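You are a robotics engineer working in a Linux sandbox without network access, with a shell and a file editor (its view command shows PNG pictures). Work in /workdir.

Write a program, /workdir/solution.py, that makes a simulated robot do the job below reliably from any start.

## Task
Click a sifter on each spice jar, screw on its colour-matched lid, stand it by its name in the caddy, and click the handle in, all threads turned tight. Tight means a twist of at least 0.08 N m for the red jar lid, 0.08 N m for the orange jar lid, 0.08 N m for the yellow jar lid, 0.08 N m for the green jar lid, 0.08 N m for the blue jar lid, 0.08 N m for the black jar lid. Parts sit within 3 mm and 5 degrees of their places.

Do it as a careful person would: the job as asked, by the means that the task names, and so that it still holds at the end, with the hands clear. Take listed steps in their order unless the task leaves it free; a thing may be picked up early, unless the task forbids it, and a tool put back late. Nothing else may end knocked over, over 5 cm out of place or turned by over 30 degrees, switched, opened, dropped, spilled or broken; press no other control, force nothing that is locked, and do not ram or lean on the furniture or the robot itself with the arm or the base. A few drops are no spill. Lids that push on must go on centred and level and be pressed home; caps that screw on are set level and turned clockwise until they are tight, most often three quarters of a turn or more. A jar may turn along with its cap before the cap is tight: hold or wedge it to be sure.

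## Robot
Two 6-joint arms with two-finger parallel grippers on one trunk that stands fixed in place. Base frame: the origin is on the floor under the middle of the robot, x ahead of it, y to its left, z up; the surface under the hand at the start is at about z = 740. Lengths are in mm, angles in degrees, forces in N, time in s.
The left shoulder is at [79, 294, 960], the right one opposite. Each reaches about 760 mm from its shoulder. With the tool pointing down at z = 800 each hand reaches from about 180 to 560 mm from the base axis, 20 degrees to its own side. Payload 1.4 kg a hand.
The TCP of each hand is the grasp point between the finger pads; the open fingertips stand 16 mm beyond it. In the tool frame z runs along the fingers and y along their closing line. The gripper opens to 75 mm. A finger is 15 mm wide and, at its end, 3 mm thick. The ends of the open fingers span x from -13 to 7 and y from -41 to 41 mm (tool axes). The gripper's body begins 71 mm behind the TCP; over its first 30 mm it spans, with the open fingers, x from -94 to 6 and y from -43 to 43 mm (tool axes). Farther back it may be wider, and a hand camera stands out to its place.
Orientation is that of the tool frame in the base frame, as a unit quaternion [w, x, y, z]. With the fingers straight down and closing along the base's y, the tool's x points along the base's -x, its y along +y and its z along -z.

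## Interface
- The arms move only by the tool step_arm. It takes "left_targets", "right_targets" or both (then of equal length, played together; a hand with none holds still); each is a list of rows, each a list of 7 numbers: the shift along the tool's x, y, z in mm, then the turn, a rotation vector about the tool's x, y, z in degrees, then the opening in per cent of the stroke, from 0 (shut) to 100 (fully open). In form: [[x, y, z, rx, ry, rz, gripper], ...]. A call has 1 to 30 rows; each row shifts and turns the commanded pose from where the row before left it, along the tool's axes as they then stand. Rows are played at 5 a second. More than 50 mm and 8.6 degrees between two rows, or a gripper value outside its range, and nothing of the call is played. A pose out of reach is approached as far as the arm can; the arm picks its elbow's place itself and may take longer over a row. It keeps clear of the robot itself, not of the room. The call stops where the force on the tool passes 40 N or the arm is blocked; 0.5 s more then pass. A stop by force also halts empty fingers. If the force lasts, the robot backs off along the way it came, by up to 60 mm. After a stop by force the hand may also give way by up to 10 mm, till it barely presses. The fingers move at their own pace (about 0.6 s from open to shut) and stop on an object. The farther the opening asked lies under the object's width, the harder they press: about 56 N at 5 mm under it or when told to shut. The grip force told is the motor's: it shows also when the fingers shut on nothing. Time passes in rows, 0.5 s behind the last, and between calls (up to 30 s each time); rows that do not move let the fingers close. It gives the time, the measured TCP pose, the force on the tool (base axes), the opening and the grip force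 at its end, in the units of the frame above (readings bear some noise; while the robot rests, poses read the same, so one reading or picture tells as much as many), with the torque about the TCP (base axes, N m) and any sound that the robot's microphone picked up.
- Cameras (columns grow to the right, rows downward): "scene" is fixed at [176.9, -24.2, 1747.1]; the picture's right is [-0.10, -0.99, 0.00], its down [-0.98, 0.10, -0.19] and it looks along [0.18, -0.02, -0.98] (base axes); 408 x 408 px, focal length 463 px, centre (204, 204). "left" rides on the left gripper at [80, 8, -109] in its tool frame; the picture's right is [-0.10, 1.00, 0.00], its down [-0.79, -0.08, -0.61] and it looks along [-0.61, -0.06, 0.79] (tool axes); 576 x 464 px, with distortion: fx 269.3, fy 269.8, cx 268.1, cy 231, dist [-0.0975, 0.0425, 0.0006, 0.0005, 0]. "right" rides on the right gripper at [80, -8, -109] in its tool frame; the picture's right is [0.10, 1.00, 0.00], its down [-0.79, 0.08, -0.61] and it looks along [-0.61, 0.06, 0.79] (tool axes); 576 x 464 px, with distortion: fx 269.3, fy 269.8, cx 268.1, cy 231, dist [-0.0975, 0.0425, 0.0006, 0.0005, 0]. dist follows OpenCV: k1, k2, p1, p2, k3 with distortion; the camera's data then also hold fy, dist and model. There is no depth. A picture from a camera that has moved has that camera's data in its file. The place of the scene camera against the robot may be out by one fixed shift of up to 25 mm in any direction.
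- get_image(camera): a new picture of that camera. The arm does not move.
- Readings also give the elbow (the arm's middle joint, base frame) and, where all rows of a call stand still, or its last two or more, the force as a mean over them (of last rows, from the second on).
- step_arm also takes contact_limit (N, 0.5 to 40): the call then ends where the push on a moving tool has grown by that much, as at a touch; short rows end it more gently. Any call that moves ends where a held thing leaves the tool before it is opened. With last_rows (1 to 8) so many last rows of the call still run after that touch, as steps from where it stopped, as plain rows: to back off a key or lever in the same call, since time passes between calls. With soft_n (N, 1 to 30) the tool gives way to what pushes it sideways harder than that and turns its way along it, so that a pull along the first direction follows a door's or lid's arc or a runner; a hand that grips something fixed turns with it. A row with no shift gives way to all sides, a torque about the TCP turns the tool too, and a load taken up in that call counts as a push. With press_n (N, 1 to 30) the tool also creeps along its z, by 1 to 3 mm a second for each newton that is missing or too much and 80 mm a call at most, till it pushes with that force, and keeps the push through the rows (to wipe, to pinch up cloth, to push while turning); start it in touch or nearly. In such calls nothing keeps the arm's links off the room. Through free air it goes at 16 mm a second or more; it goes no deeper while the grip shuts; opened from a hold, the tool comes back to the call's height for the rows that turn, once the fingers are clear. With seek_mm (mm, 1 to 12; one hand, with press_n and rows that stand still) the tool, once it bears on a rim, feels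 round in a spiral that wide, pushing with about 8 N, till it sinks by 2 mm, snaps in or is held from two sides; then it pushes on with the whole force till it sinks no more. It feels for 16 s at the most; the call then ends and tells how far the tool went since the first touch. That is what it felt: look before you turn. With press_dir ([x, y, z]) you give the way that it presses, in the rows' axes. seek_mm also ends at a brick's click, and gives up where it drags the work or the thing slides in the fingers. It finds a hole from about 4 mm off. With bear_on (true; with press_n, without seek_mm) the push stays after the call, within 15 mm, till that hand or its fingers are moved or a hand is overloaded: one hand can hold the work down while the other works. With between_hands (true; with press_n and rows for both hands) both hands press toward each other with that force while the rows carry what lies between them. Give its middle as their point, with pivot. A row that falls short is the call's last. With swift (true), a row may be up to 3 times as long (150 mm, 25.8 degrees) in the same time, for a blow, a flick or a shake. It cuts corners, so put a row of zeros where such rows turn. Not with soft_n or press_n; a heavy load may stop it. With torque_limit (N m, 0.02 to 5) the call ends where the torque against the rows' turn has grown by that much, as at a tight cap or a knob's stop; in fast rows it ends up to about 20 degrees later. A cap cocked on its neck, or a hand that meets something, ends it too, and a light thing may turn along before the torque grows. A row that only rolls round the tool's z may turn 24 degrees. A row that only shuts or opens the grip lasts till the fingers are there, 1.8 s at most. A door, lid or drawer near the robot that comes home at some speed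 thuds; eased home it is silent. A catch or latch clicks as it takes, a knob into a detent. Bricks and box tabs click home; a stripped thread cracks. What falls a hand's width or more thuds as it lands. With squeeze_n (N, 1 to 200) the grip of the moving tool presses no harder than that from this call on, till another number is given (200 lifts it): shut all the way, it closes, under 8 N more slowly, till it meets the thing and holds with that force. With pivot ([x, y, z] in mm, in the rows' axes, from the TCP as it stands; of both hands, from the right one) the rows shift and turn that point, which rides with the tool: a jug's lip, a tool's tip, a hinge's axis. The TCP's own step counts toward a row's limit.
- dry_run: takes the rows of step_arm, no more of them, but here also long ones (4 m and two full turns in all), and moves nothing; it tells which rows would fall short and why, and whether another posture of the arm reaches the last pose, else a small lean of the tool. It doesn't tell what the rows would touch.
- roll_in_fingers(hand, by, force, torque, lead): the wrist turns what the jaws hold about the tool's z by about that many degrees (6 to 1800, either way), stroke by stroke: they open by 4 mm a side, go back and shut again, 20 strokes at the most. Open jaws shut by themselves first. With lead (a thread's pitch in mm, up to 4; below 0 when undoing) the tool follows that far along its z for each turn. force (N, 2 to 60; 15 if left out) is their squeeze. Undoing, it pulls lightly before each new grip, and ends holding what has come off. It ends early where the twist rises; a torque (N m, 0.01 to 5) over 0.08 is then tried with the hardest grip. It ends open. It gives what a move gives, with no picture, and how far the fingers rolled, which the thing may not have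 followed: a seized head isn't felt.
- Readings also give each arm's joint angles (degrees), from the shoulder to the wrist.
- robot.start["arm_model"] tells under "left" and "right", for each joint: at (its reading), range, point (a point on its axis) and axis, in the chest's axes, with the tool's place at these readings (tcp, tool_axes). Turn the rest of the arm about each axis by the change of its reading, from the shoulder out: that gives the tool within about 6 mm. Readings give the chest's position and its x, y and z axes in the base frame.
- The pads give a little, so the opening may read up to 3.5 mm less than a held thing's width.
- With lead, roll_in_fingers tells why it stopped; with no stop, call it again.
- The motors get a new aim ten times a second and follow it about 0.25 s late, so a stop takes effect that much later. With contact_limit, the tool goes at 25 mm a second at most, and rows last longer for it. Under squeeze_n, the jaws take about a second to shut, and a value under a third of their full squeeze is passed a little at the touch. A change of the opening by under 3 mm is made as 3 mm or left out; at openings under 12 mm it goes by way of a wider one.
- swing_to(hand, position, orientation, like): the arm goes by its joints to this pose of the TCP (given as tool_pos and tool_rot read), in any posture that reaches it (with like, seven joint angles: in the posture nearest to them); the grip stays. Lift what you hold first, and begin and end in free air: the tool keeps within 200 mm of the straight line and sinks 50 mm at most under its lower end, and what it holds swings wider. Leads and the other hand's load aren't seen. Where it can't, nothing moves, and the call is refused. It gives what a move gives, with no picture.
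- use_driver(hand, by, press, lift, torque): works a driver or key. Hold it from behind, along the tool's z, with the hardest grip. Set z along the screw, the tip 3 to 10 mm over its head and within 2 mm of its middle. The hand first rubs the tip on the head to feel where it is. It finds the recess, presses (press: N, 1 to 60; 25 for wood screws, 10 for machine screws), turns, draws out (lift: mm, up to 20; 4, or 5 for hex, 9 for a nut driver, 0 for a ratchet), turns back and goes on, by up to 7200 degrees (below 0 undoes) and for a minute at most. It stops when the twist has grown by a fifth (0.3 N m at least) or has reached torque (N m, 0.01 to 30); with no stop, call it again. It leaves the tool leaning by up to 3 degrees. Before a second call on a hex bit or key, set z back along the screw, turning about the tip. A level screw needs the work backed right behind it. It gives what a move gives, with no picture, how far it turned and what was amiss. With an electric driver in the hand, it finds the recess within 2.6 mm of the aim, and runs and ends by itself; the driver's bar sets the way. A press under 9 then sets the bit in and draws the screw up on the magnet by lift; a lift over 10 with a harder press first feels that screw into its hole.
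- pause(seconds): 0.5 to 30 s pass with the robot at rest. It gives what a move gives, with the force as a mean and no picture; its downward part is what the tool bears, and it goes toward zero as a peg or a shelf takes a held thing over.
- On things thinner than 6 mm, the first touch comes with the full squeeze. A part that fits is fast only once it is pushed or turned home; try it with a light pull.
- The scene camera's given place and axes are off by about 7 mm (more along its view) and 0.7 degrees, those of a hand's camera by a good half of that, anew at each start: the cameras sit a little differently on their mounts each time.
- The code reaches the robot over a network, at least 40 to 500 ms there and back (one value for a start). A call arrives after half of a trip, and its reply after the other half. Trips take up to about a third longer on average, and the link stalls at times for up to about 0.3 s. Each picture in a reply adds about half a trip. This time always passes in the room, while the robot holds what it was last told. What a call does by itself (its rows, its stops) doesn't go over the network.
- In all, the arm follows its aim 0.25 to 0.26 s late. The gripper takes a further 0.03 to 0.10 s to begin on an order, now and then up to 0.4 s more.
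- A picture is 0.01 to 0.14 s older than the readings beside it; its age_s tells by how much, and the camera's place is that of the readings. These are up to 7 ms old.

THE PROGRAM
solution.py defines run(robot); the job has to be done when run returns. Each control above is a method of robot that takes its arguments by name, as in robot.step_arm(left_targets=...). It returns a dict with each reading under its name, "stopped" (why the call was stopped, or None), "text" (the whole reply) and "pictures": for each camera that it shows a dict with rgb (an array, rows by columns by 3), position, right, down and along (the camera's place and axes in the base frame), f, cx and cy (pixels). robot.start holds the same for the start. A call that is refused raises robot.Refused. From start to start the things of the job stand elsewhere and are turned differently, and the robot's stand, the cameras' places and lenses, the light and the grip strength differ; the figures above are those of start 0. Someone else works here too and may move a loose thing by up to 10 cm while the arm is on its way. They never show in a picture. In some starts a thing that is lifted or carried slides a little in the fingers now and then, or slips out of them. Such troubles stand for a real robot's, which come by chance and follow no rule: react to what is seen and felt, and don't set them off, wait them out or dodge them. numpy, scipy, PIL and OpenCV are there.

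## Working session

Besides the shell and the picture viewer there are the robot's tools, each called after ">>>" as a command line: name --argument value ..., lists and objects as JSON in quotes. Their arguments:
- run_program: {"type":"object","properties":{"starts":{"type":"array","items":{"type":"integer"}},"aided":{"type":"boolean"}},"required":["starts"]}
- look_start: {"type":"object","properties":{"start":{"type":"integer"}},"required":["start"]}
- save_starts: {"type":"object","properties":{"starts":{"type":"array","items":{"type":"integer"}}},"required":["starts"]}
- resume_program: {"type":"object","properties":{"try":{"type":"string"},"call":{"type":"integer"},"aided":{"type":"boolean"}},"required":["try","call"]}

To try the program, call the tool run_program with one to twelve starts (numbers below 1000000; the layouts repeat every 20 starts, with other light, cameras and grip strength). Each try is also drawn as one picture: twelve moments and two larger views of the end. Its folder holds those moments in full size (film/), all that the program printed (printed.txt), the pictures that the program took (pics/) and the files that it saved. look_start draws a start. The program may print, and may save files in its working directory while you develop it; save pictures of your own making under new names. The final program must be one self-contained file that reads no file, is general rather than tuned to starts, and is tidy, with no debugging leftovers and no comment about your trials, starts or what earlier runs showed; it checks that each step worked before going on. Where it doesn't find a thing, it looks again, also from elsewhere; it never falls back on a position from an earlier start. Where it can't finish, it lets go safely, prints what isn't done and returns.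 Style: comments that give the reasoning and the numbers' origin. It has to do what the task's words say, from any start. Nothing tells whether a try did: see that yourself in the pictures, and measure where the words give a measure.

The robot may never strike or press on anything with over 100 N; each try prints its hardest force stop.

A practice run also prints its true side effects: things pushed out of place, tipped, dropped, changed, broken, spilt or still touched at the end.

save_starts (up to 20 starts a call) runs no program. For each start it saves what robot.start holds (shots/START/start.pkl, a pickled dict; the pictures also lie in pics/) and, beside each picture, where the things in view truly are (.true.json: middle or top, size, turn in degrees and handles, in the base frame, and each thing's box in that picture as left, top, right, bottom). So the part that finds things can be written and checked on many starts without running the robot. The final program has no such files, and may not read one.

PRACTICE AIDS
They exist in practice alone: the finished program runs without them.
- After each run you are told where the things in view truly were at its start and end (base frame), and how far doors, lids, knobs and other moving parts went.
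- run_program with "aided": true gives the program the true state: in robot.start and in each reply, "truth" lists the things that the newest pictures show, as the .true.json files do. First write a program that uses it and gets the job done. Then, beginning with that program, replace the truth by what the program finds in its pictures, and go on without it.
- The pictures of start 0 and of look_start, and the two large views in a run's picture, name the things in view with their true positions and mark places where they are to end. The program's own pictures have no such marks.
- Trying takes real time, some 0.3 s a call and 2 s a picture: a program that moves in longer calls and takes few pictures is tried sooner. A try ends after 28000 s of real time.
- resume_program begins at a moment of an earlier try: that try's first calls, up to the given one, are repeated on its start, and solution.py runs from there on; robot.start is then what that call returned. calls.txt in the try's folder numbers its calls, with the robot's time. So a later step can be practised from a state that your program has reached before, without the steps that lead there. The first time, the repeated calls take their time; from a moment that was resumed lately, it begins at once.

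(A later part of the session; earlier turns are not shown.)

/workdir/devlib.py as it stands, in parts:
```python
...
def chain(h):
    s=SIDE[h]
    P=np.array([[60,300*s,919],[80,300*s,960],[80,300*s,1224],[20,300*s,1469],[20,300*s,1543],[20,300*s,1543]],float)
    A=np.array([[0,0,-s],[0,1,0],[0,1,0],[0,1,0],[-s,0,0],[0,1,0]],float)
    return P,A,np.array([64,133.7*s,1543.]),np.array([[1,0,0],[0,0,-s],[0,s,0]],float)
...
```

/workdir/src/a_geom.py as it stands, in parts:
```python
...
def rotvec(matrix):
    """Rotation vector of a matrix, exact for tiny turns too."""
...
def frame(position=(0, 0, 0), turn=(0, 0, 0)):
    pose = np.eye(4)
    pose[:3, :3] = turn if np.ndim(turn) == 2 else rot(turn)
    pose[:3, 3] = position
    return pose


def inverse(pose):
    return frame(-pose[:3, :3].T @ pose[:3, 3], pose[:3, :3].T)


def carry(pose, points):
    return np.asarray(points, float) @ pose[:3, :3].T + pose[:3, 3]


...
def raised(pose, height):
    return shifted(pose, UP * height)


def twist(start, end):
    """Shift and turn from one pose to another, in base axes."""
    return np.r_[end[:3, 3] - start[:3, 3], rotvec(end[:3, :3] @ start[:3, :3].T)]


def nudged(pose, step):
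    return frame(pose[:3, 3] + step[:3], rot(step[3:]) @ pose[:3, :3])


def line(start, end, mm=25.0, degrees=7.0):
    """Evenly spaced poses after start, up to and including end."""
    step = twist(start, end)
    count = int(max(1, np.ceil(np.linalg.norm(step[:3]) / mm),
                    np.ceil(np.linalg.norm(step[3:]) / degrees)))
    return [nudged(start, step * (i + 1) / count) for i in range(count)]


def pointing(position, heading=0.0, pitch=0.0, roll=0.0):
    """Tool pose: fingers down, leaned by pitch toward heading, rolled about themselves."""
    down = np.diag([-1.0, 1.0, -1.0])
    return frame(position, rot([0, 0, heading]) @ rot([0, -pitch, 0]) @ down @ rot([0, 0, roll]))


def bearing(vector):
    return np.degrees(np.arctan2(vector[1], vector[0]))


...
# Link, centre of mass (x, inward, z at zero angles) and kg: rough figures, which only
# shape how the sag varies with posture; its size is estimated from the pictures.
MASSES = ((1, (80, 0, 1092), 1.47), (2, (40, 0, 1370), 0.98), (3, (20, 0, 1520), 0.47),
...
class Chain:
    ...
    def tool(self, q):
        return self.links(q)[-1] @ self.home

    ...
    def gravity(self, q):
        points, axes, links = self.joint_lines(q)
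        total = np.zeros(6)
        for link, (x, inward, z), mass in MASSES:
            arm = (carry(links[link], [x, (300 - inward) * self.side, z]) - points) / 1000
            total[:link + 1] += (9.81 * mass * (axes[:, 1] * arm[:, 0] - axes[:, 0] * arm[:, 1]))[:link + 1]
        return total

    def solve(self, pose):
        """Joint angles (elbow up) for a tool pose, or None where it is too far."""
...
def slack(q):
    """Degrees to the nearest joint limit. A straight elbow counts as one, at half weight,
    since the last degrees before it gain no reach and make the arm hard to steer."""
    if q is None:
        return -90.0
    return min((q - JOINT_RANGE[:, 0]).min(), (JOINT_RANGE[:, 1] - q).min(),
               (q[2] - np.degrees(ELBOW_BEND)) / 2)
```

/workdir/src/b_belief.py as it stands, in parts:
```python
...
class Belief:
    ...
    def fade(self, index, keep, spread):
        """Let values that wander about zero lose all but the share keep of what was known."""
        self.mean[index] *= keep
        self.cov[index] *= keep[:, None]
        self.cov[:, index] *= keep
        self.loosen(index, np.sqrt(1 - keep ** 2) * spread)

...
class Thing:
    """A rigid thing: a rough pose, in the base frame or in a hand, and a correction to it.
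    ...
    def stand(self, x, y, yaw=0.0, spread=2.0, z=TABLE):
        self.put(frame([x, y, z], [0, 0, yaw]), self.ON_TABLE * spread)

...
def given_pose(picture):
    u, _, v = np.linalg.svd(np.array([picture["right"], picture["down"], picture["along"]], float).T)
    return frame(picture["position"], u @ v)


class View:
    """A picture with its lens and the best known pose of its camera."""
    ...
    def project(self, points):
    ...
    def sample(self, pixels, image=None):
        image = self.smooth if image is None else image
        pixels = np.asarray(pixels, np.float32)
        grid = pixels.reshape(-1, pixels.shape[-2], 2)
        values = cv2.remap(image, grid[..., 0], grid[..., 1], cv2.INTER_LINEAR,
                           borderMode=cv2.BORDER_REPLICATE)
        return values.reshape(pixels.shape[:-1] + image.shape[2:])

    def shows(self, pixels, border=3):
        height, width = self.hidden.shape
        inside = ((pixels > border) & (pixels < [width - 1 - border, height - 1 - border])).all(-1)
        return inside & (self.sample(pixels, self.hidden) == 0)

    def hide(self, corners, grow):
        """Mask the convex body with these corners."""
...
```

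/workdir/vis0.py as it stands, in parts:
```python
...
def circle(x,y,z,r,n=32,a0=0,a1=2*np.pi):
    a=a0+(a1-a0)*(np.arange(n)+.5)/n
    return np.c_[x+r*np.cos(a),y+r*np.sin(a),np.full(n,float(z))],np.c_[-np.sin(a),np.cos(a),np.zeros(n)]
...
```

```bash
cd /workdir; cat > src/c_arm.py <<'E'


# --------------------------------------------------------------------------
# An arm: where its hand truly is, and how to get it somewhere
# --------------------------------------------------------------------------

class Setback(Exception):
    """A step did not work; the caller looks again and tries anew."""


STROKE = 75.0
PLAY = np.array([0.07, 0.04, 0.04, 0.06, 0.08, 0.08])       # degrees left unexplained, per joint
FRICTION = np.array([0.22, 0.60, 0.48, 0.33, 0.36, 0.40])   # degrees a joint rests short of its aim


class Arm:
    """The readings come from the motors. The true pose follows from them through a shifted,
    tilted foot, a zero error in each joint, sag under gravity and the gears' backlash."""

    def __init__(self, robot, hand, belief):
        self.robot, self.hand, self.belief = robot, hand, belief
        self.chain = Chain(hand)
        self.foot = belief.add([8, 6, 4, 0.6, 0.8, 0.01], [0, 0, 0, 0, -0.8, 0])
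        self.zero = belief.add([0.5, 0.5, 0.5, 2.2, 2.2, 2.2])
        self.sag = belief.add([0, 0.02, 0.02, 0.08, 0.15, 0.15], [0, 0.04, 0.025, 0.26, 0.2, 0.2])
        self.backlash = belief.add([0.06] * 6, 0.13)
        self.play = belief.add(PLAY)
        self.index = np.r_[self.foot, self.zero, self.sag, self.backlash, self.play]
        self.mount = belief.add([2.7] * 3 + [0.3] * 3)
        side = SIDE[hand]
        right, along = np.array([-0.0975 * side, 0.9952, 0]), np.array([-0.609, -0.0597 * side, 0.7909])
        self.camera_mount = given_pose({"position": [80, 8 * side, -109.4], "right": right,
                                        "down": np.cross(along, right), "along": along})
        self.reading_bias = np.zeros(3)
        self.trailing = np.zeros(6)     # -1 to 1: where each link lies in its backlash
        self.q = self.chain.solve(self.read_pose(robot.start))
        self.note(robot.start)
        self.note_picture(robot.start["pictures"][hand])
        self.aim = self.chain.tool(self.q)
        self.ahead = np.array([-FRICTION, FRICTION])    # aim less angle, moving down and up
        self.opening = 100.0
        self.held = None

    # ---- where it is

    def read_pose(self, reply):
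        w, x, y, z = reply[self.hand + "_tool_rot"]
        sine = np.linalg.norm([x, y, z])
        turn = np.degrees(2 * np.arctan2(sine, w)) * np.array([x, y, z]) / max(sine, 1e-9)
        return frame(np.array(reply[self.hand + "_tool_pos"]) - self.reading_bias, turn)

    def set_angles(self, q):
        if q is not None:
            moved = np.abs(q - self.q)
            self.trailing = np.clip(self.trailing - (q - self.q) * (moved > 0.1) / 0.15, -1, 1)
            self.belief.fade(self.play, np.exp(-moved / 2 - moved.max() / 40), PLAY)
            self.q = q
        self.load = self.chain.gravity(self.q)

    def note(self, reply):
        self.reply = reply
        self.width = reply[self.hand + "_grip_width"]
        self.force = np.array(reply.get(self.hand + "_mean force", reply[self.hand + "_ft_force"]))
        self.set_angles(self.chain.solve(self.read_pose(reply)))

    def note_picture(self, picture):
        """A picture's camera data give the read pose with more digits than the readings do."""
        pose = given_pose(picture) @ inverse(self.camera_mount)
        error = np.clip(self.read_pose(self.reply)[:3, 3] - pose[:3, 3], -1, 1)
        self.reading_bias = self.reading_bias + error * (0.3 if self.reading_bias.any() else 1)
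        self.set_angles(self.chain.solve(pose))

    def joint_error(self, values, load, trailing):
        weighed = np.tanh(load / 0.1)       # 0.1 N m of weight takes up the backlash
        side = weighed + (1 - np.abs(weighed)) * trailing
        return values[self.zero] + values[self.sag] * load + values[self.backlash] * side + values[self.play]

    def footing(self, values):
        step = values[self.foot]
        return frame(self.chain.foot + step[:3], step[3:]) @ frame(-self.chain.foot)

    def pose(self, values=None):
        values = self.belief.mean if values is None else values
        q = self.q + self.joint_error(values, self.load, self.trailing)
        return self.footing(values) @ self.chain.tool(q)

    def camera_in_hand(self, values=None):
        values = self.belief.mean if values is None else values
        return nudged(self.camera_mount, values[self.mount])

    def camera(self, values=None):
        return self.pose(values) @ self.camera_in_hand(values)

    def angles_for(self, pose, trailing=0.0, rough=False):
        """The readings at which the hand truly has this pose, or None."""
        values = self.belief.mean
        q = self.chain.solve(inverse(self.footing(values)) @ pose)
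        if q is None:
            return None
        return q - self.joint_error(values, self.load if rough else self.chain.gravity(q), trailing)

    def pose_at(self, q):
        values = self.belief.mean
        return self.footing(values) @ self.chain.tool(q + self.joint_error(values, self.load, 0.0))

    # ---- moving

    def play_aims(self, aims, rest=0, **options):
        """Send aims (read poses) as rows; returns the last reply."""
        rows, pose = [], self.aim
        for aim in aims:
            for point in line(pose, aim, 49, 8.5):
                step = inverse(pose) @ point
                rows.append([*step[:3, 3].tolist(), *rotvec(step[:3, :3]).tolist(), self.opening])
                pose = point
        rows += [[0.0] * 6 + [self.opening]] * rest
        for first in range(0, len(rows), 30):
            reply = self.robot.step_arm(**{self.hand + "_targets": rows[first:first + 30]}, **options)
            self.note(reply)
            if reply["stopped"]:
                pose = self.chain.tool(self.q)      # a stop leaves the aim where the hand is
                break
        self.aim = pose
        return reply

    def follow_angles(self, path, rest=0, learn=True, **options):
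        """Run through joint angles, aiming ahead of each moving joint by its friction."""
        aim = self.chain.solve(self.aim)
        ahead = np.zeros(6) if aim is None else aim - self.q
        start, anchor, way, aims = self.q, self.q.copy(), np.zeros(6), []
        for q in path:
            moving = np.abs(q - anchor) > 0.04
            way = np.where(moving, np.sign(q - anchor), way)
            ahead = np.where(moving, np.where(way > 0, self.ahead[1], self.ahead[0]), ahead)
            anchor = np.where(moving, q, anchor)
            aims.append(self.chain.tool(anchor + ahead))
        reply = self.play_aims(aims, rest, **options)
        if learn and not reply["stopped"]:
            self.learn_friction(way, anchor + ahead - self.q, np.abs(self.q - start))
        return reply

    def learn_friction(self, way, ahead, moved):
        for joint in np.flatnonzero(way):
            row = int(way[joint] > 0)
            change = np.clip(ahead[joint] - self.ahead[row, joint], -0.5, 0.5)
            # After a long, fast move a joint coasts on, which says little about friction.
            self.ahead[row, joint] += change * (0.8 if moved[joint] < 4 else 0.2)

    def follow(self, poses, **options):
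        path, last, trailing = [], self.q, self.trailing
        for pose in poses:
            q = self.angles_for(pose, trailing)
            if slack(q) < 0.5:
                raise Setback(f"out of the {self.hand} arm's reach")
            trailing = np.clip(trailing - (q - last) / 0.3, -1, 1)
            last = self.angles_for(pose, trailing)
            path.append(last)
        return self.follow_angles(path, **options)

    def slide(self, goal, mm=25.0, degrees=7.0, **options):
        """A straight move, by mm a row."""
        return self.follow(line(self.pose(), goal, mm, degrees), **options)

    def settle(self, goal, mm=0.4, tries=4, point=(0, 0, 0)):
        """Correct the hand until this point of it is within mm of where goal puts it."""
        for _ in range(tries):
            pose = self.pose()
            if (np.linalg.norm(carry(pose, point) - carry(goal, point)) < mm
                    and np.linalg.norm(twist(pose, goal)[3:]) < mm + 0.2):
                return True
            self.slide(goal, mm=4, rest=1)
        return False

    def grip(self, width, **options):
        self.opening = float(np.clip(100 * width / STROKE, 0, 100))
        return self.play_aims([], rest=1, **options)
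E
cat > src/d_measure.py <<'E'


# --------------------------------------------------------------------------
# The things' shapes, as measured in close pictures (mm, from the underside)
# --------------------------------------------------------------------------

SIFTER_R, SIFTER_H = 19.0, 9.0
LID_R, LID_H = 23.0, 22.0
JAR_R, JAR_H = 22.5, 80.0
CADDY_SIZE = np.array([204.0, 160.0, 30.0])
WELL_R = 23.3
WELLS = {"green": (-66, 36), "blue": (0, 36), "black": (66, 36),
         "red": (-66, -36), "orange": (0, -36), "yellow": (66, -36)}
LABEL_Y, LABEL_SIZE = 69.0, np.array([52.0, 15.0])
LEG_X = 33.0
STAND_SIZE = np.array([96.0, 50.0, 20.0])

DARKER, EITHER, BRIGHTER = -1, 0, 1     # the inside of an outline against its outside


def arc(radius, z, count, middle=0.0, half=np.pi, centre=(0, 0), inside=EITHER):
    """Part of a level circle: points, the way out of the outline, and its contrast."""
    angles = middle + half * ((np.arange(count) + 0.5) * 2 / count - 1)
    out = np.c_[np.cos(angles), np.sin(angles), np.zeros(count)]
    return out * radius + [*centre, z], out, np.cross(UP, out), inside


def segment(start, end, out, count, inside=EITHER):
    start, end = np.asarray(start, float), np.asarray(end, float)
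    share = (np.arange(count)[:, None] + 0.5) / count
    way = (end - start) / np.linalg.norm(end - start)
    return start + share * (end - start), np.tile(out, (count, 1)), np.tile(way, (count, 1)), inside


def flanks(eye, start, end, radius, count):
    """The two sides of a rod, as seen from eye."""
    start, end = np.asarray(start, float), np.asarray(end, float)
    axis = (end - start) / np.linalg.norm(end - start)
    sight = eye - start - axis * ((eye - start) @ axis)
    distance = np.linalg.norm(sight)
    if distance < 1.5 * radius:
        return []
    sight, near = sight / distance, radius / distance
    outs = [near * sight + side * np.sqrt(1 - near ** 2) * np.cross(axis, sight) for side in (-1, 1)]
    sides = [segment(start + radius * out, end + radius * out, out, count) for out in outs]
    return [(*(np.vstack([a, b]) for a, b in zip(sides[0][:3], sides[1][:3])), EITHER)]


def rectangle(size, z, centre=(0, 0), count=5):
    corners = np.array([[1, 1], [-1, 1], [-1, -1], [1, -1], [1, 1]]) * size[:2] / 2 + centre
    sides = [segment([*(0.9 * a + 0.1 * b), z], [*(0.1 * a + 0.9 * b), z], out, count)
             for a, b, out in zip(corners, corners[1:], ([0, 1, 0], [-1, 0, 0], [0, -1, 0], [1, 0, 0]))]
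    return (*(np.vstack([side[i] for side in sides]) for i in range(3)), EITHER)


def outlines(thing, eye):
    """The edges that a thing shows toward eye (given in its own frame)."""
    toward, distance = np.arctan2(eye[1], eye[0]), np.hypot(eye[0], eye[1])
    near = np.arccos(min(1.0, LID_R / max(distance, 1.0)))      # half the side that faces the eye

    def sifter(z):
        return [arc(18.8, z, 32, inside=BRIGHTER), arc(1.7, z, 8, inside=DARKER)]

    def lid(z):
        found = [arc(22.6, z - 0.2, 28, toward + np.pi, np.pi - near)]
        if near > 0.6:
            found += [arc(22.6, z - LID_H, 14, toward, 0.8 * near)]
        return found + flanks(eye, [0, 0, z - LID_H + 2], [0, 0, z - 2], 22.8, 4)

    if thing.kind == "sifter":
        return sifter(SIFTER_H)
    if thing.kind == "lid":
        return lid(LID_H)
    if thing.kind == "jar":
        found = flanks(eye, [0, 0, 8], [0, 0, 48], 22.3, 8)
        if near > 1.0:
            found += [arc(22.4, 50.5, 14, toward, 0.7 * near)]
        if thing.top == "lid":
            return found + lid(CAPPED_H)
        if thing.top == "sifter":
            return found + sifter(SIFTED_H)
        return found + [arc(14.0, JAR_H, 28, inside=DARKER),
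                        arc(16.7, JAR_H, 16, toward + np.pi, np.pi - near)]
    if thing.kind == "caddy":
        z = CADDY_SIZE[2]
        found = [rectangle(CADDY_SIZE, z, count=10)]
        for x, y in WELLS.values():
            found += [arc(WELL_R, z, 20, centre=(x, y), inside=DARKER),
                      rectangle(LABEL_SIZE, z, (x, np.sign(y) * LABEL_Y), 3)]
        return found + [arc(4.5, z, 8, centre=(x, 0), inside=DARKER) for x in (-LEG_X, LEG_X)]
    if thing.kind == "stand":
        return [rectangle(STAND_SIZE, STAND_SIZE[2], count=8)]
    found = flanks(eye, [-19, 0, GRIP_Z], [19, 0, GRIP_Z], GRIP_R, 8)
    for x in (-LEG_X, LEG_X):
        found += flanks(eye, [x, 0, 4], [x, 0, GRIP_Z - 14], LEG_R, 20)
    return found


SIFTED_H, CAPPED_H = 81.5, 84.0
GRIP_Z, GRIP_R, LEG_R = 133.0, 7.5, 3.8


def height_of(thing):
    if thing.kind == "jar":
        return {None: JAR_H, "sifter": SIFTED_H, "lid": CAPPED_H}[thing.top]
    return {"sifter": SIFTER_H, "lid": LID_H, "caddy": CADDY_SIZE[2], "stand": STAND_SIZE[2],
            "handle": GRIP_Z + GRIP_R}[thing.kind]


def behind_drum(eye, points, radius, height):
    """Which points an upright cylinder on the origin hides from eye."""
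    sight = eye - points
    a = (sight[:, :2] ** 2).sum(1) + 1e-9
    b = (sight[:, :2] * points[:, :2]).sum(1)
    root = b * b - a * ((points[:, :2] ** 2).sum(1) - radius ** 2)
    span = np.sqrt(np.maximum(root, 0))
    enter, leave = np.maximum((-b - span) / a, 0), (-b + span) / a
    return (root > 0) & (leave > enter) & (enter < 1) & (points[:, 2] + enter * sight[:, 2] < height)


def behind_box(eye, points, size):
    with np.errstate(divide="ignore", invalid="ignore"):
        low = (size * [-0.5, -0.5, 0] - points) / (eye - points)
        high = (size * [0.5, 0.5, 1] - points) / (eye - points)
    return np.maximum(np.minimum(low, high).max(1), 0) < np.minimum(np.maximum(low, high).min(1), 1)


def hides(thing, eye, points):
    back = inverse(thing.pose())
    eye, points = carry(back, eye), carry(back, points)
    if thing.kind in ("caddy", "stand"):
        return behind_box(eye, points, CADDY_SIZE if thing.kind == "caddy" else STAND_SIZE)
    if thing.kind == "handle":
        return np.zeros(len(points), bool)
    return behind_drum(eye, points, SIFTER_R + 1 if thing.kind == "sifter" else LID_R + 1, height_of(thing))


# --------------------------------------------------------------------------
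# Measuring: fit the outlines to a picture's edges and update the belief
# --------------------------------------------------------------------------

class Trace:
    """The visible outline points of one thing in one view."""

    def __init__(self, view, thing, others):
        self.thing = thing
        pose = thing.pose()
        parts = outlines(thing, carry(inverse(pose), view.eye))
        local, out, way = (np.vstack([part[i] for part in parts]) for i in range(3))
        part = np.concatenate([np.full(len(p[0]), i) for i, p in enumerate(parts)])
        inside = np.concatenate([np.full(len(p[0]), p[3]) for p in parts])
        points = carry(pose, local)
        pixels = view.project(points)
        tangent = view.project(carry(pose, local + 0.1 * way)) - pixels
        normal = tangent[:, ::-1] * [1, -1] / (np.linalg.norm(tangent, axis=1, keepdims=True) + 1e-9)
        normal *= np.sign(((view.project(carry(pose, local + 0.1 * out)) - pixels) * normal).sum(1))[:, None]
        keep = view.shows(pixels) & ((points - view.eye) @ view.pose[:3, 2] > 30)
        for other in others:
            if other is not thing and keep.any():
                keep &= ~hides(other, view.eye, points)
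        self.share = keep.mean()
        self.local, self.normal, self.part, self.inside = local[keep], normal[keep], part[keep], inside[keep]

    def __len__(self):
        return len(self.local)

    def points(self):
        return carry(self.thing.pose(), self.local)

    def contrast(self, view, pixels, step, image=None):
        """Colour step across the outline, were it at these pixels (any leading axes)."""
        change = view.sample(pixels - step * self.normal, image) - view.sample(pixels + step * self.normal, image)
        return np.linalg.norm(change, axis=-1) * (change.sum(-1) * self.inside >= 0)

    def edges(self, view, reach):
        """Offsets along the normals to the best edge within reach pixels, and which are sound."""
        pixels = view.project(self.points())
        offsets = np.arange(-reach - 0.5, reach + 0.6, 0.5)
        profile = self.contrast(view, pixels + offsets[:, None, None] * self.normal, 0.5)
        peaks = (profile[1:-1] >= profile[2:]) & (profile[1:-1] > profile[:-2])
        merit = peaks * profile[1:-1] * np.exp(-0.5 * (offsets[1:-1, None] / reach) ** 2)
        best, each = merit.argmax(0) + 1, np.arange(len(self))
        low, top, high = (profile[best + i, each] for i in (-1, 0, 1))
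        offset = offsets[best] + 0.25 * (low - high) / np.minimum(low - 2 * top + high, -1e-6)
        # Grain and wood figure stay under some 8 grey levels a pixel.
        return offset, (merit.max(0) > 0) & (top > 9)


class Survey:
    """Fits things to one view. camera_of gives the camera's pose from the belief's values."""

    def __init__(self, belief, view, camera_of, camera_index, things):
        self.belief, self.view, self.things = belief, view, things
        self.camera_of, self.camera_index = camera_of, camera_index
        self.support = {}       # thing: share of its visible outline that lies on an edge
        self.visible = {}       # thing: share of its outline that is in sight

    def traces(self, things):
        self.view.pose = self.camera_of(self.belief.mean)
        traces = [Trace(self.view, thing, self.things) for thing in things]
        return [trace for trace in traces if len(trace) >= 12]

    def pixel_slopes(self, trace, camera_slopes):
        """How the trace's pixels move with each of the belief's values: points x 2 x values."""
        points, thing = trace.points(), trace.thing
        pixels = self.view.project(points)
        push = np.stack([self.view.project(points + 0.01 * axis) - pixels for axis in np.eye(3)], -1) / 0.01

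        def by_twist(centre):
            return np.concatenate([push, np.radians(np.cross((points - centre)[:, None], push))], -1)

        return (by_twist(thing.at) @ self.belief.slopes(thing.pose, thing.depends_on)
                - by_twist(self.view.eye) @ camera_slopes)

    def search(self, traces, together):
        """Try the three ways in which the belief leaves these outlines most freedom, on a grid
        over three deviations, and return the change of the values that fits the picture best."""
        camera_slopes = self.belief.slopes(self.camera_of, self.camera_index)
        slopes = [self.pixel_slopes(trace, camera_slopes)[::together] for trace in traces]
        flat = np.vstack([s.reshape(-1, s.shape[-1]) for s in slopes])
        gain = self.belief.cov @ flat.T
        power, ways = np.linalg.eigh(flat @ gain)
        power, ways = np.maximum(power[::-1][:3], 1e-9), ways[:, ::-1][:, :3]
        spread = np.sqrt(2 * power / len(flat))         # pixels, root mean square
        if spread[0] < 0.6:
            return np.zeros(len(self.belief.mean))
        pitch = max(1.0, (spread.prod() / 25) ** (1 / 3), spread[0] / 10)
        axes = [np.arange(-np.ceil(3 * s / pitch), np.ceil(3 * s / pitch) + 1) * pitch / s
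                if s > 0.4 * pitch else [0.0] for s in spread]
        grid = np.array([g for g in itertools.product(*axes) if np.linalg.norm(g) < 3.6])
        changes = gain @ ways / np.sqrt(power)
        image = cv2.GaussianBlur(self.view.smooth, (0, 0), 0.5 * pitch)
        merit = np.zeros(len(grid))
        for trace, slope in zip(traces, slopes):
            trace.local, trace.normal, trace.inside = (
                a[::together] for a in (trace.local, trace.normal, trace.inside))
            pixels = self.view.project(trace.points()) + np.einsum("pav,gv->gpa", slope @ changes, grid)
            contrast = trace.contrast(self.view, pixels, 0.7 * pitch, image) * self.view.shows(pixels)
            merit += np.sqrt(np.minimum(contrast, 70)).sum(1)
        return changes @ grid[np.argmax(merit * (1 - 0.005 * (grid ** 2).sum(1)))]

    def refine(self, things, prior, reach):
        """One Gauss-Newton step; returns the information that the edges give."""
        count = len(prior)
        information, pull = np.zeros((count, count)), np.zeros(count)
        traces = self.traces(things)
        camera_slopes = self.belief.slopes(self.camera_of, self.camera_index)
        for trace in traces:
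            offset, sound = trace.edges(self.view, reach)
            self.support[trace.thing] = np.mean(sound & (np.abs(offset) < 0.9))
            self.visible[trace.thing] = trace.share
            if sound.mean() < 0.4 or (reach <= 2 and self.support[trace.thing] < 0.4):
                continue
            slopes = np.einsum("pav,pa->pv", self.pixel_slopes(trace, camera_slopes), trace.normal)
            # Edges are good to 0.3 px each; glare swells or shrinks a whole outline by
            # about as much, and shading shifts it by half of that.
            noise = np.diag(0.3 ** 2 * (1 + (offset / (0.3 * reach)) ** 2) ** 2 + 1e6 * ~sound)
            noise += (trace.part[:, None] == trace.part) * (0.3 ** 2 + 0.15 ** 2 * trace.normal @ trace.normal.T)
            weighted = np.linalg.solve(noise, slopes).T
            information += weighted @ slopes
            pull += weighted @ (offset * sound + slopes @ (self.belief.mean - prior))
        cov = self.belief.cov
        self.belief.mean = prior + np.linalg.solve(np.eye(count) + cov @ information, cov @ pull)
        return information

    def run(self):
        belief = self.belief
        prior, prior_cov = belief.mean.copy(), belief.cov
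        things = [trace.thing for trace in self.traces(self.things)]
        standing = self.traces([thing for thing in things if thing.holder is None])
        if standing:
            belief.mean = prior + self.search(standing, 3)
            # With the camera now about right, each thing may still be off by itself.
            own = np.zeros(len(prior), bool)
            for thing in things:
                own[thing.index] = True
            belief.cov = prior_cov * np.outer(own, own)
        for thing in things:
            for trace in self.traces([thing]):
                belief.mean[thing.index] += self.search([trace], 1)[thing.index]
        belief.cov = prior_cov
        for reach in (4, 3, 2, 2):
            information = self.refine(things, prior, reach)
        cov = np.linalg.solve(np.eye(len(prior)) + prior_cov @ information, prior_cov)
        belief.cov = (cov + cov.T) / 2
        self.view.pose = self.camera_of(belief.mean)
        return self

    def sees(self, thing):
        return self.support.get(thing, 0) >= 0.5

    def misses(self, thing):
        return self.visible.get(thing, 0) > 0.5 and self.support[thing] < 0.4
E
cat > dev.py <<'E'
"""development helpers: build, record, replay, draw"""
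import glob, pickle, json, os, sys, time, types
import numpy as np, cv2
np.set_printoptions(precision=2,suppress=True,linewidth=200)
def source(): return ''.join(open(f).read() for f in sorted(glob.glob('/workdir/src/*.py')))
def load():
    m=types.ModuleType('sol'); src=source(); fn='/tmp/sol_%d.py'%os.getpid(); open(fn,'w').write(src); exec(compile(src,fn,'exec'),m.__dict__); return m
def strip(r):
    r=dict(r); r['pictures']={c:{k:v for k,v in p.items() if k!='rgb'} for c,p in r.get('pictures',{}).items()}; return r
class Recorder:
    def __init__(s,robot):
        s._r=robot; s.Refused=robot.Refused; s.start=robot.start; s.n=0; s.f=open('calls.pkl','wb'); pickle.dump(('start',{},strip(robot.start)),s.f); s.truth=robot.start.get('truth')
    def __getattr__(s,name):
        def call(**kw):
            s.n+=1
            try: r=getattr(s._r,name)(**kw)
            except s.Refused as e:
                pickle.dump((name,kw,{'refused':str(e)}),s.f); s.f.flush(); raise
            pickle.dump((name,kw,strip(r)),s.f); s.f.flush(); s.truth=r.get('truth') or s.truth; return r
        return call
def calls(run):
    out=[]; f=open(f'/workdir/runs/{run}/calls.pkl','rb')
    while True:
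        try: out.append(pickle.load(f))
        except EOFError: return out
def with_rgb(run,n,r):
    r=dict(r); r['pictures']={c:dict(p,rgb=cv2.imread(f'/workdir/runs/{run}/pics/{n:03d}_{c}.png')[:,:,::-1].copy()) for c,p in r['pictures'].items()}; return r
class End(BaseException): pass
class Replay:
    class Refused(Exception): pass
    def __init__(s,run,stop=10**9):
        s.run=run; s.c=calls(run); s.n=0; s.stop=stop; s.start=with_rgb(run,0,s.c[0][2]); s.truth=s.start.get('truth')
    def __getattr__(s,name):
        def call(**kw):
            s.n+=1
            if s.n>=min(len(s.c),s.stop) or s.c[s.n][0]!=name: raise End(s.n)
            r=s.c[s.n][2]
            if 'refused' in r: raise s.Refused(r['refused'])
            s.truth=r.get('truth') or s.truth
            return with_rgb(s.run,s.n,r)
        return call
def draw(S,survey,k=2):
    v=survey.view; im=v.rgb[:,:,::-1].copy(); cs,_=cv2.findContours(v.hidden,cv2.RETR_LIST,cv2.CHAIN_APPROX_SIMPLE); cv2.drawContours(im,cs,-1,(255,0,255),1)
    im=cv2.resize(im,None,fx=k,fy=k,interpolation=cv2.INTER_CUBIC)
    for t in [S.Trace(v,th,survey.things) for th in survey.things if th.rough is not None]:
        if len(t)<12: continue
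        o,ok=t.edges(v,2); px=v.project(t.points())
        for p,g in zip(px,ok&(abs(o)<.9)): cv2.circle(im,tuple(int(x) for x in ((p+.5)*k-.5)*16),16,(0,255,0) if g else (0,0,255),-1,cv2.LINE_AA,4)
        cv2.putText(im,'%.2f'%survey.support.get(t.thing,0),tuple(int(x) for x in px.mean(0)*k),0,.2*k,(255,0,0),1,cv2.LINE_AA)
    return im
def sheet(ims,cols,path='/workdir/v/a.png'):
    h=max(i.shape[0] for i in ims); w=max(i.shape[1] for i in ims)
    ims=[np.pad(i,((0,h-i.shape[0]),(0,w-i.shape[1]),(0,0))) for i in ims]
    while len(ims)%cols: ims.append(np.zeros_like(ims[0]))
    cv2.imwrite(path,np.vstack([np.hstack(ims[i:i+cols]) for i in range(0,len(ims),cols)]))
E
cat > exp.py <<'E'
"""aided scaffold for mechanical experiments"""
from dev import *
S=load(); globals().update({k:v for k,v in S.__dict__.items() if not k.startswith('__')})
COL=dict(paprika='red',cayenne='orange',curry='yellow',thyme='green',garlic='blue',pepper='black')
class X:
    def __init__(s,robot):
        s.robot=robot; s.b=Belief(); s.arms={h:Arm(robot,h,s.b) for h in SIDE}; s.things=[]; s.tr={}; s.f=open('log.txt','w') if isinstance(robot,Recorder) else sys.stdout; s.surveys=[]
        for i,t in enumerate(robot.start['truth']):
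            n=t['name'].split(); k=n[-1]; th=Thing(s.b,k,COL.get(n[0]) if k=='jar' else n[0] if k=='lid' else None)
            th.stand(*t['centre'][:2],t['yaw'] if k=='caddy' else 0,0.4); s.things.append(th); s.tr[th]=i
        s.L,s.R=s.arms['left'],s.arms['right']
    def log(s,*a): print(f'[{s.robot.n}]',*a,file=s.f,flush=True)
    def get(s,kind,colour=None): return [t for t in s.things if t.kind==kind and t.colour==colour]
    def truth(s,th):
        t=s.robot.truth[s.tr[th]]; return t['name'],t['centre'],t['yaw'],t['tilt'],t['foot_top_z']
    def look(s,a):
        p=s.robot.get_image(camera=a.hand)['pictures'][a.hand]; a.note_picture(p); v=View(p,a.camera()); w=a.width/2
        for sd in (-1,1): v.hide(carry(a.pose(),[[x,sd*(w+y),z] for x,y,z in ((6,0,17),(-10,0,17),(6,4,17),(-10,4,17),(4,0,-60),(4,26,-45),(-60,0,-60),(-60,26,-45))]),3)
        v.hide(carry(a.pose(),[[x,y,z] for x in (-94,8) for y in (-45,45) for z in (-60,-130)]),3)
        before=a.camera(); t=time.time(); sv=Survey(s.b,v,a.camera,np.r_[a.index,a.mount],[t for t in s.things if t.rough is not None]).run(); s.surveys.append((s.robot.n,sv))
        s.log('look',a.hand,'jump',twist(before,a.camera()),'sup',np.array(list(sv.support.values())).round(1),'%.1fs'%(time.time()-t))
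        if getattr(s,'ims',None) is not None: s.ims.append(draw(S,sv))
        return sv
    def swing(s,a,goal):
        q=a.angles_for(goal); n=int(max(3,np.ceil(abs(q-a.q).max()/5))); u=(1-np.cos(np.pi*np.arange(1,n+1)/n))/2
        r=a.follow_angles([a.q+(q-a.q)*k for k in u])
        if r['stopped']: s.log('STOP',r['stopped'])
    def err(s,a,goal): return twist(goal,a.pose())
    def calibrate(s,a):
        sd=SIDE[a.hand]
        for p,pit,roll,lean in (((380,60,960),0,0,0),((330,0,930),15,50,10),((430,90,930),25,-45,-10),((300,120,920),-5,-20,15)):
            p=np.array(p,float)*[1,sd,1]; g=pointing(p,bearing(p-a.chain.foot),pit)@frame(turn=[lean,0,0])@frame(turn=[0,0,roll*sd])
            s.swing(a,g); s.look(a)
    def park(s,a): s.swing(a,pointing([200,480*SIDE[a.hand],1000],50*SIDE[a.hand]))
E
cat > e1.py <<'E'
from exp import *
def main(robot):
    x=X(robot); main.x=x; x.ims=None if isinstance(robot,Recorder) else []
    x.park(x.R); x.calibrate(x.L); a=x.L
    rng=np.random.default_rng(0)
    for i in range(5):
        p=np.array([rng.uniform(280,400),rng.uniform(0,200),rng.uniform(850,900)]); g=pointing(p,bearing(p-a.chain.foot),rng.uniform(0,15),rng.uniform(-40,40))
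        x.swing(a,g); x.log('swing',x.err(a,g))
        for k in range(3):
            a.slide(g,mm=4,rest=1); x.log('  settle',x.err(a,g),a.q-a.angles_for(g,a.trailing))
        x.look(a); g=raised(g,-20); a.slide(g,mm=4,rest=1); x.log('  down',x.err(a,g)); x.look(a)
        x.log(a.ahead.ravel())
    x.park(a); x.calibrate(x.R)
    # right hand seen by the left camera
    x.swing(x.R,pointing([330,-60,880],40,0))
    for roll in (-90,-45,0,45,90):
        x.swing(x.R,pointing([330,-60,880],40,0,roll))
        x.swing(a,pointing([300,110,990],-80,10)); x.look(a)
    x.swing(a,pointing([300,110,990],-80,10)); x.swing(x.R,pointing([330,-60,880],40,0,-50)); x.R.grip(40); x.look(a); x.look(x.R)
    x.log(x.b.mean[a.index],x.b.mean[a.mount],np.sqrt(np.diag(x.b.cov))[a.mount])
E
cat > solution.py <<'E'
import sys; sys.path.insert(0,'/workdir')
import e1, dev
def run(robot): e1.main(dev.Recorder(robot))
E
python3 -c "import e1"
```

```text
(no output)
```

>>> run_program --starts '[0]' --aided true

```text
start 0: the program ran to its end; ended at 126 s after 74 calls; force stops 0; side effects: none; picture: runs/005_start0/film.png
truly, at the start (base frame, mm): spice caddy middle [507.0, -5.0, 755.0], turned 75.0 degrees; paprika jar middle [531.0, -250.0, 780.0], turned -115.0 degrees; cayenne jar middle [397.0, -361.0, 780.0], turned -12.0 degrees; curry jar middle [343.0, -175.0, 780.0], turned 26.0 degrees; thyme jar middle [531.0, -175.0, 780.0], turned -115.0 degrees; garlic jar middle [438.0, -244.0, 780.0], turned -80.0 degrees; pepper jar middle [593.0, -334.0, 780.0], turned -76.0 degrees; sifter middle [343.0, -101.0, 745.0], turned -4.0 degrees; red jar lid middle [382.0, 246.0, 751.0], turned 167.0 degrees; sifter middle [283.0, -103.0, 745.0],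 turned -78.0 degrees; orange jar lid middle [492.0, 251.0, 751.0], turned 24.0 degrees; sifter middle [214.0, -76.0, 745.0], turned -71.0 degrees; yellow jar lid middle [312.0, 104.0, 751.0], turned 27.0 degrees; sifter middle [344.0, -38.0, 745.0], turned -86.0 degrees; green jar lid middle [390.0, 163.0, 751.0], turned 0.0 degrees; sifter middle [251.0, 3.0, 745.0], turned -86.0 degrees
truly, at the end (base frame, mm): spice caddy middle [507.0, -5.0, 755.0], turned 75.0 degrees; paprika jar middle [531.0, -250.0, 780.0], turned -115.0 degrees; cayenne jar middle [397.0, -361.0, 780.0], turned -12.0 degrees; curry jar middle [343.0, -175.0, 780.0], turned 26.0 degrees; thyme jar middle [531.0, -175.0, 780.0], turned -115.0 degrees; garlic jar middle [438.0, -244.0, 780.0], turned -80.0 degrees; pepper jar middle [593.0, -334.0, 780.0], turned -76.0 degrees; sifter middle [343.0, -101.0, 745.0], turned -4.0 degrees; red jar lid middle [382.0, 246.0, 751.0], turned 167.0 degrees; sifter middle [283.0, -103.0, 745.0], turned -78.0 degrees; orange jar lid middle [492.0, 251.0, 751.0], turned 24.0 degrees; sifter middle [214.0, -76.0, 745.0], turned -71.0 degrees; yellow jar lid middle [312.0, 104.0, 751.0], turned 27.0 degrees; sifter middle [344.0, -38.0, 745.0], turned -86.0 degrees; green jar lid middle [390.0, 163.0, 751.0], turned 0.0 degrees; sifter middle [251.0, 3.0, 745.0], turned -86.0 degrees
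```

```bash
cd /workdir
cut -c1-150 runs/005_start0/log.txt | sed 's/  */ /g'; cat > rp.py <<'E'
import sys,importlib,io,contextlib
from dev import *
m=importlib.import_module(sys.argv[1])
try:
    with contextlib.redirect_stdout(open('/tmp/replay.txt','w')): m.main(Replay(sys.argv[2]))
except End as e: print('end',e)
x=m.main.x; sel=eval(sys.argv[3]); print([n for n,_ in x.surveys])
sheet([x.ims[i] for i in sel],2)
E
python3 rp.py e1 005_start0 "[0,14]"
```

```text
[3] look left jump [ 1.38 -0.17 3.08 1.39 1.86 2.35] sup [0.8 0.6 0.5 0.5 1. 1. 0.9 1. 1. 1. 0.9 1. ] 0.3s
[5] look left jump [ 2.12 3.77 -3.31 0.27 0.04 -0.3 ] sup [0.9 0.7 0.7 0.6 0.6 0.8 1. 1. 1. 1. 1. ] 0.2s
[7] look left jump [-0.4 0.1 0.95 -0.28 0.28 0.03] sup [0.9 0.6 0.9 0.9 0.9] 0.1s
[9] look left jump [ 0.75 -0.29 0. -0.06 -0.02 -0.13] sup [0.8 0.6 0.6 0.4 1. 1. 1. 0.8 1. 0.9 1. 1. ] 0.2s
[10] swing [-0.63 1.57 -0.11 0.14 0.58 0.58]
[11] settle [-0.32 -0.54 0.04 -0.01 0.14 -0.01] [ 0.04 0.12 -0.2 0.1 -0.08 0.03]
[12] settle [-0.11 0.54 -1.35 0.17 0.03 -0.21] [ 0.02 0.12 0.16 -0.21 0.14 -0.19]
[13] settle [-0.65 0.82 -0.82 0.19 0.11 -0.1 ] [ 0.02 0.03 0.18 -0.19 0.07 -0.08]
[14] look left jump [-0.61 -0.34 -0.51 -0.06 0.24 -0.07] sup [0.9 1. 1. 0.9 1. 0.7 1. ] 0.1s
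[15] down [-0.33 0.68 1.49 0.13 0.13 0.14]
[16] look left jump [-0.26 -0.43 0.42 -0.09 0.01 -0.01] sup [0.9 1. 1. 0.9 1. 0.7 1. ] 0.1s
[16] [-0.17 -0.88 -0.58 -0.62 -0.35 -0.5 -0. 0.7 0.55 0.47 0.14 0.29]
[17] swing [ 0.14 -1.27 -0.15 -0.09 -0.13 -0.41]
[18] settle [-1.37 1.36 -0.59 0.07 0.17 -0.11] [-0.07 -0.21 0.44 -0.08 -0.04 -0.18]
[19] settle [-0.42 -0. 0.75 0.09 0.16 -0.12] [ 0.03 0.03 -0.23 0.34 -0.01 -0.09]
[20] settle [-0.6 0.55 -1.55 0.19 0.1 -0.11] [ 0.03 0.08 0.26 -0.18 0.11 -0.1 ]
[21] look left jump [-0.37 0.35 0.39 0.05 -0.01 0.03] sup [0.9 1. 1. 1. 1. 1. 1. ] 0.1s
[22] down [-0.29 1.11 0. 0.13 0.05 0.3 ]
[23] look left jump [-0.42 -0.5 -0.15 -0.06 0.09 -0.04] sup [0.9 1. 0.9 1. 0.9 1. 1. ] 0.1s
[23] [-0.14 -0.87 -0.4 -0.39 -0.38 -0.45 -0.04 0.74 0.28 0.26 0.05 0.4 ]
[24] swing [ 3.07 3.43 -0.3 -0.16 -0.02 0.41]
[25] settle [ 0.97 1.33 -0.28 -0.1 -0.03 0.15] [-0.23 -0.2 0.42 -0.52 -0.04 -0.07]
[26] settle [-0.72 -0.19 -0.1 0.21 0.19 -0. ] [ 0.08 0.27 -0.43 0.24 0.03 0.08]
[27] settle [ 0.18 -0.32 -1.09 0.1 -0.02 -0.13] [ 0.06 0.18 -0.08 -0.08 0.11 -0.08]
[28] look left jump [-0.15 -0.04 -0.49 0.01 0.1 -0.02] sup [0.9 0.4 1. 1. 1. 1. 1. ] 0.1s
[29] down [ 0.18 -0.9 3.87 -0.02 -0.04 0.13]
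[30] look left jump [ 0.11 -0.06 -0.04 -0.01 -0.01 -0.03] sup [0.9 1. 1. 1. 1. 1. ] 0.1s
[30] [-0.14 -1.13 -0.5 -0.59 -0.27 -0.35 0.05 0.73 0.74 0.56 -0.15 0.23]
[31] swing [-0.67 -1.01 0.77 -0.19 -0.3 -0.43]
[32] settle [-1.87 1.18 -0.29 0.14 0.32 -0.06] [-0.04 -0.11 0.24 0.15 -0.01 -0.1 ]
[33] settle [ 0.42 -0.56 -0.91 0.01 0.24 0.15] [-0.01 0.4 -0.23 -0. -0.07 0.14]
[34] settle [-0.47 0.37 0.22 -0.19 -0.18 -0.03] [-0.07 -0.37 0.35 -0.25 -0.07 -0.08]
[35] look left jump [ 0.2 0.05 0.13 0.14 -0.03 -0.05] sup [0.9 0.6 0.8 0.5 1. 0.9 1. 1. 1. 0.9 1. 1. 1. ] 0.2s
[36] down [ 0.68 0.04 1.09 -0.11 -0.35 0.01]
[37] look left jump [-0.09 -0.13 0.45 -0.09 0.02 -0.06] sup [0.8 0.4 0.8 0.6 1. 1. 1. 1. 1. 0.9 1. 1. 1. ] 0.2s
[37] [-0.14 -0.76 -0.51 -0.49 -0.27 -0.23 -0.08 0.75 0.37 0.4 -0.23 0.23]
[38] swing [ 0.6 1.78 -1.69 -0.06 0.32 0.82]
[39] settle [ 0.1 1.78 -1. -0.04 0.29 0.4 ] [-0.32 -0.08 0.35 -0.15 -0.23 0.13]
[40] settle [ 0.64 -1.59 0.38 0.04 0.11 -0.1 ] [ 0.04 0.4 -0.65 0.32 -0.07 -0.05]
[41] settle [ 1.16 -1.07 -0.03 -0.09 -0.08 0.11] [-0.05 0.22 -0.3 -0.06 0.03 0.06]
[42] look left jump [ 0.31 0.15 0.18 0.07 -0.09 0.01] sup [0.9 0.6 1. 1. 1. 0.9 1. 1. 1. ] 0.2s
[43] down [ 0.02 1.18 1.11 0.24 -0.19 0.09]
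[44] look left jump [ 0.28 0.15 0.66 -0.06 -0.06 0.13] sup [0.9 0.5 1. 1. 1. 1. 1. 0.9 1. ] 0.2s
[44] [-0.12 -0.87 -0.45 -0.49 -0.27 -0.37 0.13 0.6 0.6 0.31 0.13 0.07]
[47] look right jump [-0.96 4.72 -1.48 -1.19 -0.15 -1.76] sup [0.9 0.6 0.6 0.6 0.7 1. 1. 1. 0.9 1. 1. 1. ] 0.3s
[49] look right jump [ 0.04 -0.71 -2.02 0.16 0.04 0.33] sup [0.9 1. 1. 1. 1. 0.9 1. 1. 1. ] 0.2s
[51] look right jump [ 2.21 0.61 -0.9 -0.09 0.29 -0.21] sup [0.9 0.6 0.4 0.3 0.7 0.6 1. 1. ] 0.2s
[53] look right jump [ 0.5 0.11 0.03 0.08 -0.19 0.06] sup [0.9 0.6 0.7 0.4 0.6 0.6 1. 1. 1. 0.9 1. 0.9 1. 1. 1. ] 0.3s
[57] look left jump [-0.14 0.24 -0.09 0.01 0.05 0.08] sup [0.8 0.4 0.5 0.6 0.4 1. 0.8 1. 1. 0.9 1. 1. 1. ] 0.3s
[60] look left jump [-0.1 0.15 -0.04 -0. 0.01 0.07] sup [0.8 0. 0.4 0.6 0.2 1. 0.9 1. 1. 0.9 1. 1. 1. ] 0.3s
[63] look left jump [ 0.07 0.04 0.01 0.01 -0.01 -0. ] sup [0.8 0.3 0.3 0.1 0.6 0.1 1. 1. 1. 1. 1. 1. 1. 1. 1. ] 0.3s
[66] look left jump [-0.03 0.31 0.04 0.03 0.03 0.09] sup [0.8 0.3 0.2 0.2 0.6 0.2 1. 1. 1. 1. 0.9 1. 0.9 1. ] 0.3s
[69] look left jump [ 0.23 0.08 0.08 -0.02 -0.06 -0.01] sup [0.8 0.6 0.5 0.6 0.7 0.1 1. 1. 1. 1. 0.9 1. 1. 1. ] 0.2s
[73] look left jump [-0.11 -0.18 -0.16 -0.06 0.05 -0.02] sup [0.8 0.4 0.3 0.6 0. 1. 0.7 1. 1. 1. 1. 1. 1. 1. ] 0.2s
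[74] look right jump [-0.78 -0.07 0.16 -0. 0.13 0.1 ] sup [0.9 0.6 1. 1. 1. 0.9 1. 1. 1. ] 0.2s
[74] [10.57 1.72 -2.73 0.59 -1.19 0. -0.33 0.21 -0.03 1.92 -0.93 2. 0. 0.04 0.04 0.26 0.27 0.2 0.12 0.13 0.13 0.14 0.05 0.04 [ WARN:0@0.198] global loadsave.cpp:275 findDecoder imread_('/workdir/runs/005_start0/pics/003_left.png'): can't open/read file: check file path/integrity
Traceback (most recent call last):
  File "/workdir/rp.py", line 5, in <module>
    with contextlib.redirect_stdout(open('/tmp/replay.txt','w')): m.main(Replay(sys.argv[2]))
                                                                  ~~~~~~^^^^^^^^^^^^^^^^^^^^^
  File "/workdir/e1.py", line 4, in main
    x.park(x.R); x.calibrate(x.L); a=x.L
                 ~~~~~~~~~~~^^^^^
  File "/workdir/exp.py", line 33, in calibrate
    s.swing(a,g); s.look(a)
                  ~~~~~~^^^
  File "/workdir/exp.py", line 17, in look
    p=s.robot.get_image(camera=a.hand)['pictures'][a.hand]; a.note_picture(p); v=View(p,a.camera()); w=a.width/2
      ~~~~~~~~~~~~~~~~~^^^^^^^^^^^^^^^
  File "/workdir/dev.py", line 40, in call
    return with_rgb(s.run,s.n,r)
  File "/workdir/dev.py", line 27, in with_rgb
    r=dict(r); r['pictures']={c:dict(p,rgb=cv2.imread(f'/workdir/runs/{run}/pics/{n:03d}_{c}.png')[:,:,::-1].copy()) for c,p in r['pictures'].items()}; return r
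                                           ~~~~~~~~~~~~~~~~~~~~~~~~~~~~~~~~~~~~~~~~~~~~~~~~~~~~~~~^^^^^^^^^^
TypeError: 'NoneType' object is not subscriptable
```

View /workdir/v/a.png

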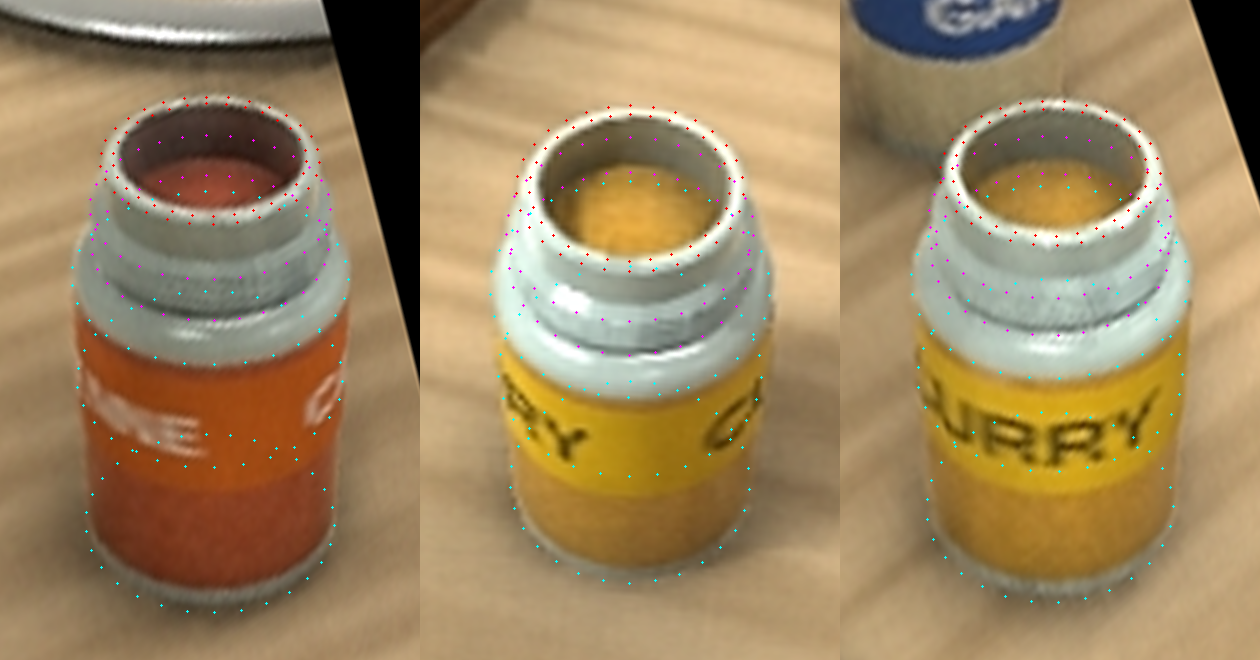

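```bash
cd /workdir; ls runs/005_start0/pics | grep png | tr '\n' ' '; head -5 runs/005_start0/calls.txt; ls runs/004_start0/pics | grep -c png
```

```text
000_left.png 000_right.png 000_scene.png 004_left.png 006_left.png 009_left.png 011_left.png 017_left.png 020_left.png 026_left.png 028_left.png 034_left.png 037_left.png 043_left.png 045_left.png 051_left.png 054_left.png 058_right.png 061_right.png 064_right.png 066_right.png 072_left.png 075_left.png 079_left.png 083_left.png 086_left.png 092_left.png 093_right.png 1 4.4 s step_arm
2 6.8 s step_arm
3 7.0 s get_image
4 10.9 s step_arm
5 11.1 s get_image
52
```

```bash
cd /workdir; python3 - <<'E'
s=open('dev.py').read()
a=s.index('def with_rgb'); b=s.index('class End')
s=s[:a]+'''def pic_files(run):
    fs=sorted(glob.glob(f'/workdir/runs/{run}/pics/*.png'),key=lambda f:int(os.path.basename(f).split('_')[0])); return [f for f in fs if not os.path.basename(f).startswith('000_')]
def with_rgb(run,k,r):
    r=dict(r); r['pictures']={c:dict(p,rgb=cv2.imread(f'/workdir/runs/{run}/pics/000_{c}.png' if k<0 else pic_files(run)[k])[:,:,::-1].copy()) for c,p in r['pictures'].items()}; return r
'''+s[b:]
s=s.replace("s.start=with_rgb(run,0,s.c[0][2])","s.k=-1; s.start=with_rgb(run,-1,s.c[0][2])").replace("            return with_rgb(s.run,s.n,r)","            s.k+=name=='get_image'\n            return with_rgb(s.run,s.k,r)")
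open('dev.py','w').write(s)
E
python3 rp.py e1 005_start0 "[14,18,19,20]" && python3 -c "
import cv2; a=cv2.imread('/workdir/v/a.png'); cv2.imwrite('/workdir/v/a.png',cv2.resize(a,None,fx=.75,fy=.75,interpolation=cv2.INTER_AREA))"
```

```text
[3, 5, 7, 9, 14, 16, 21, 23, 28, 30, 35, 37, 42, 44, 47, 49, 51, 53, 57, 60, 63, 66, 69, 73, 74]
```

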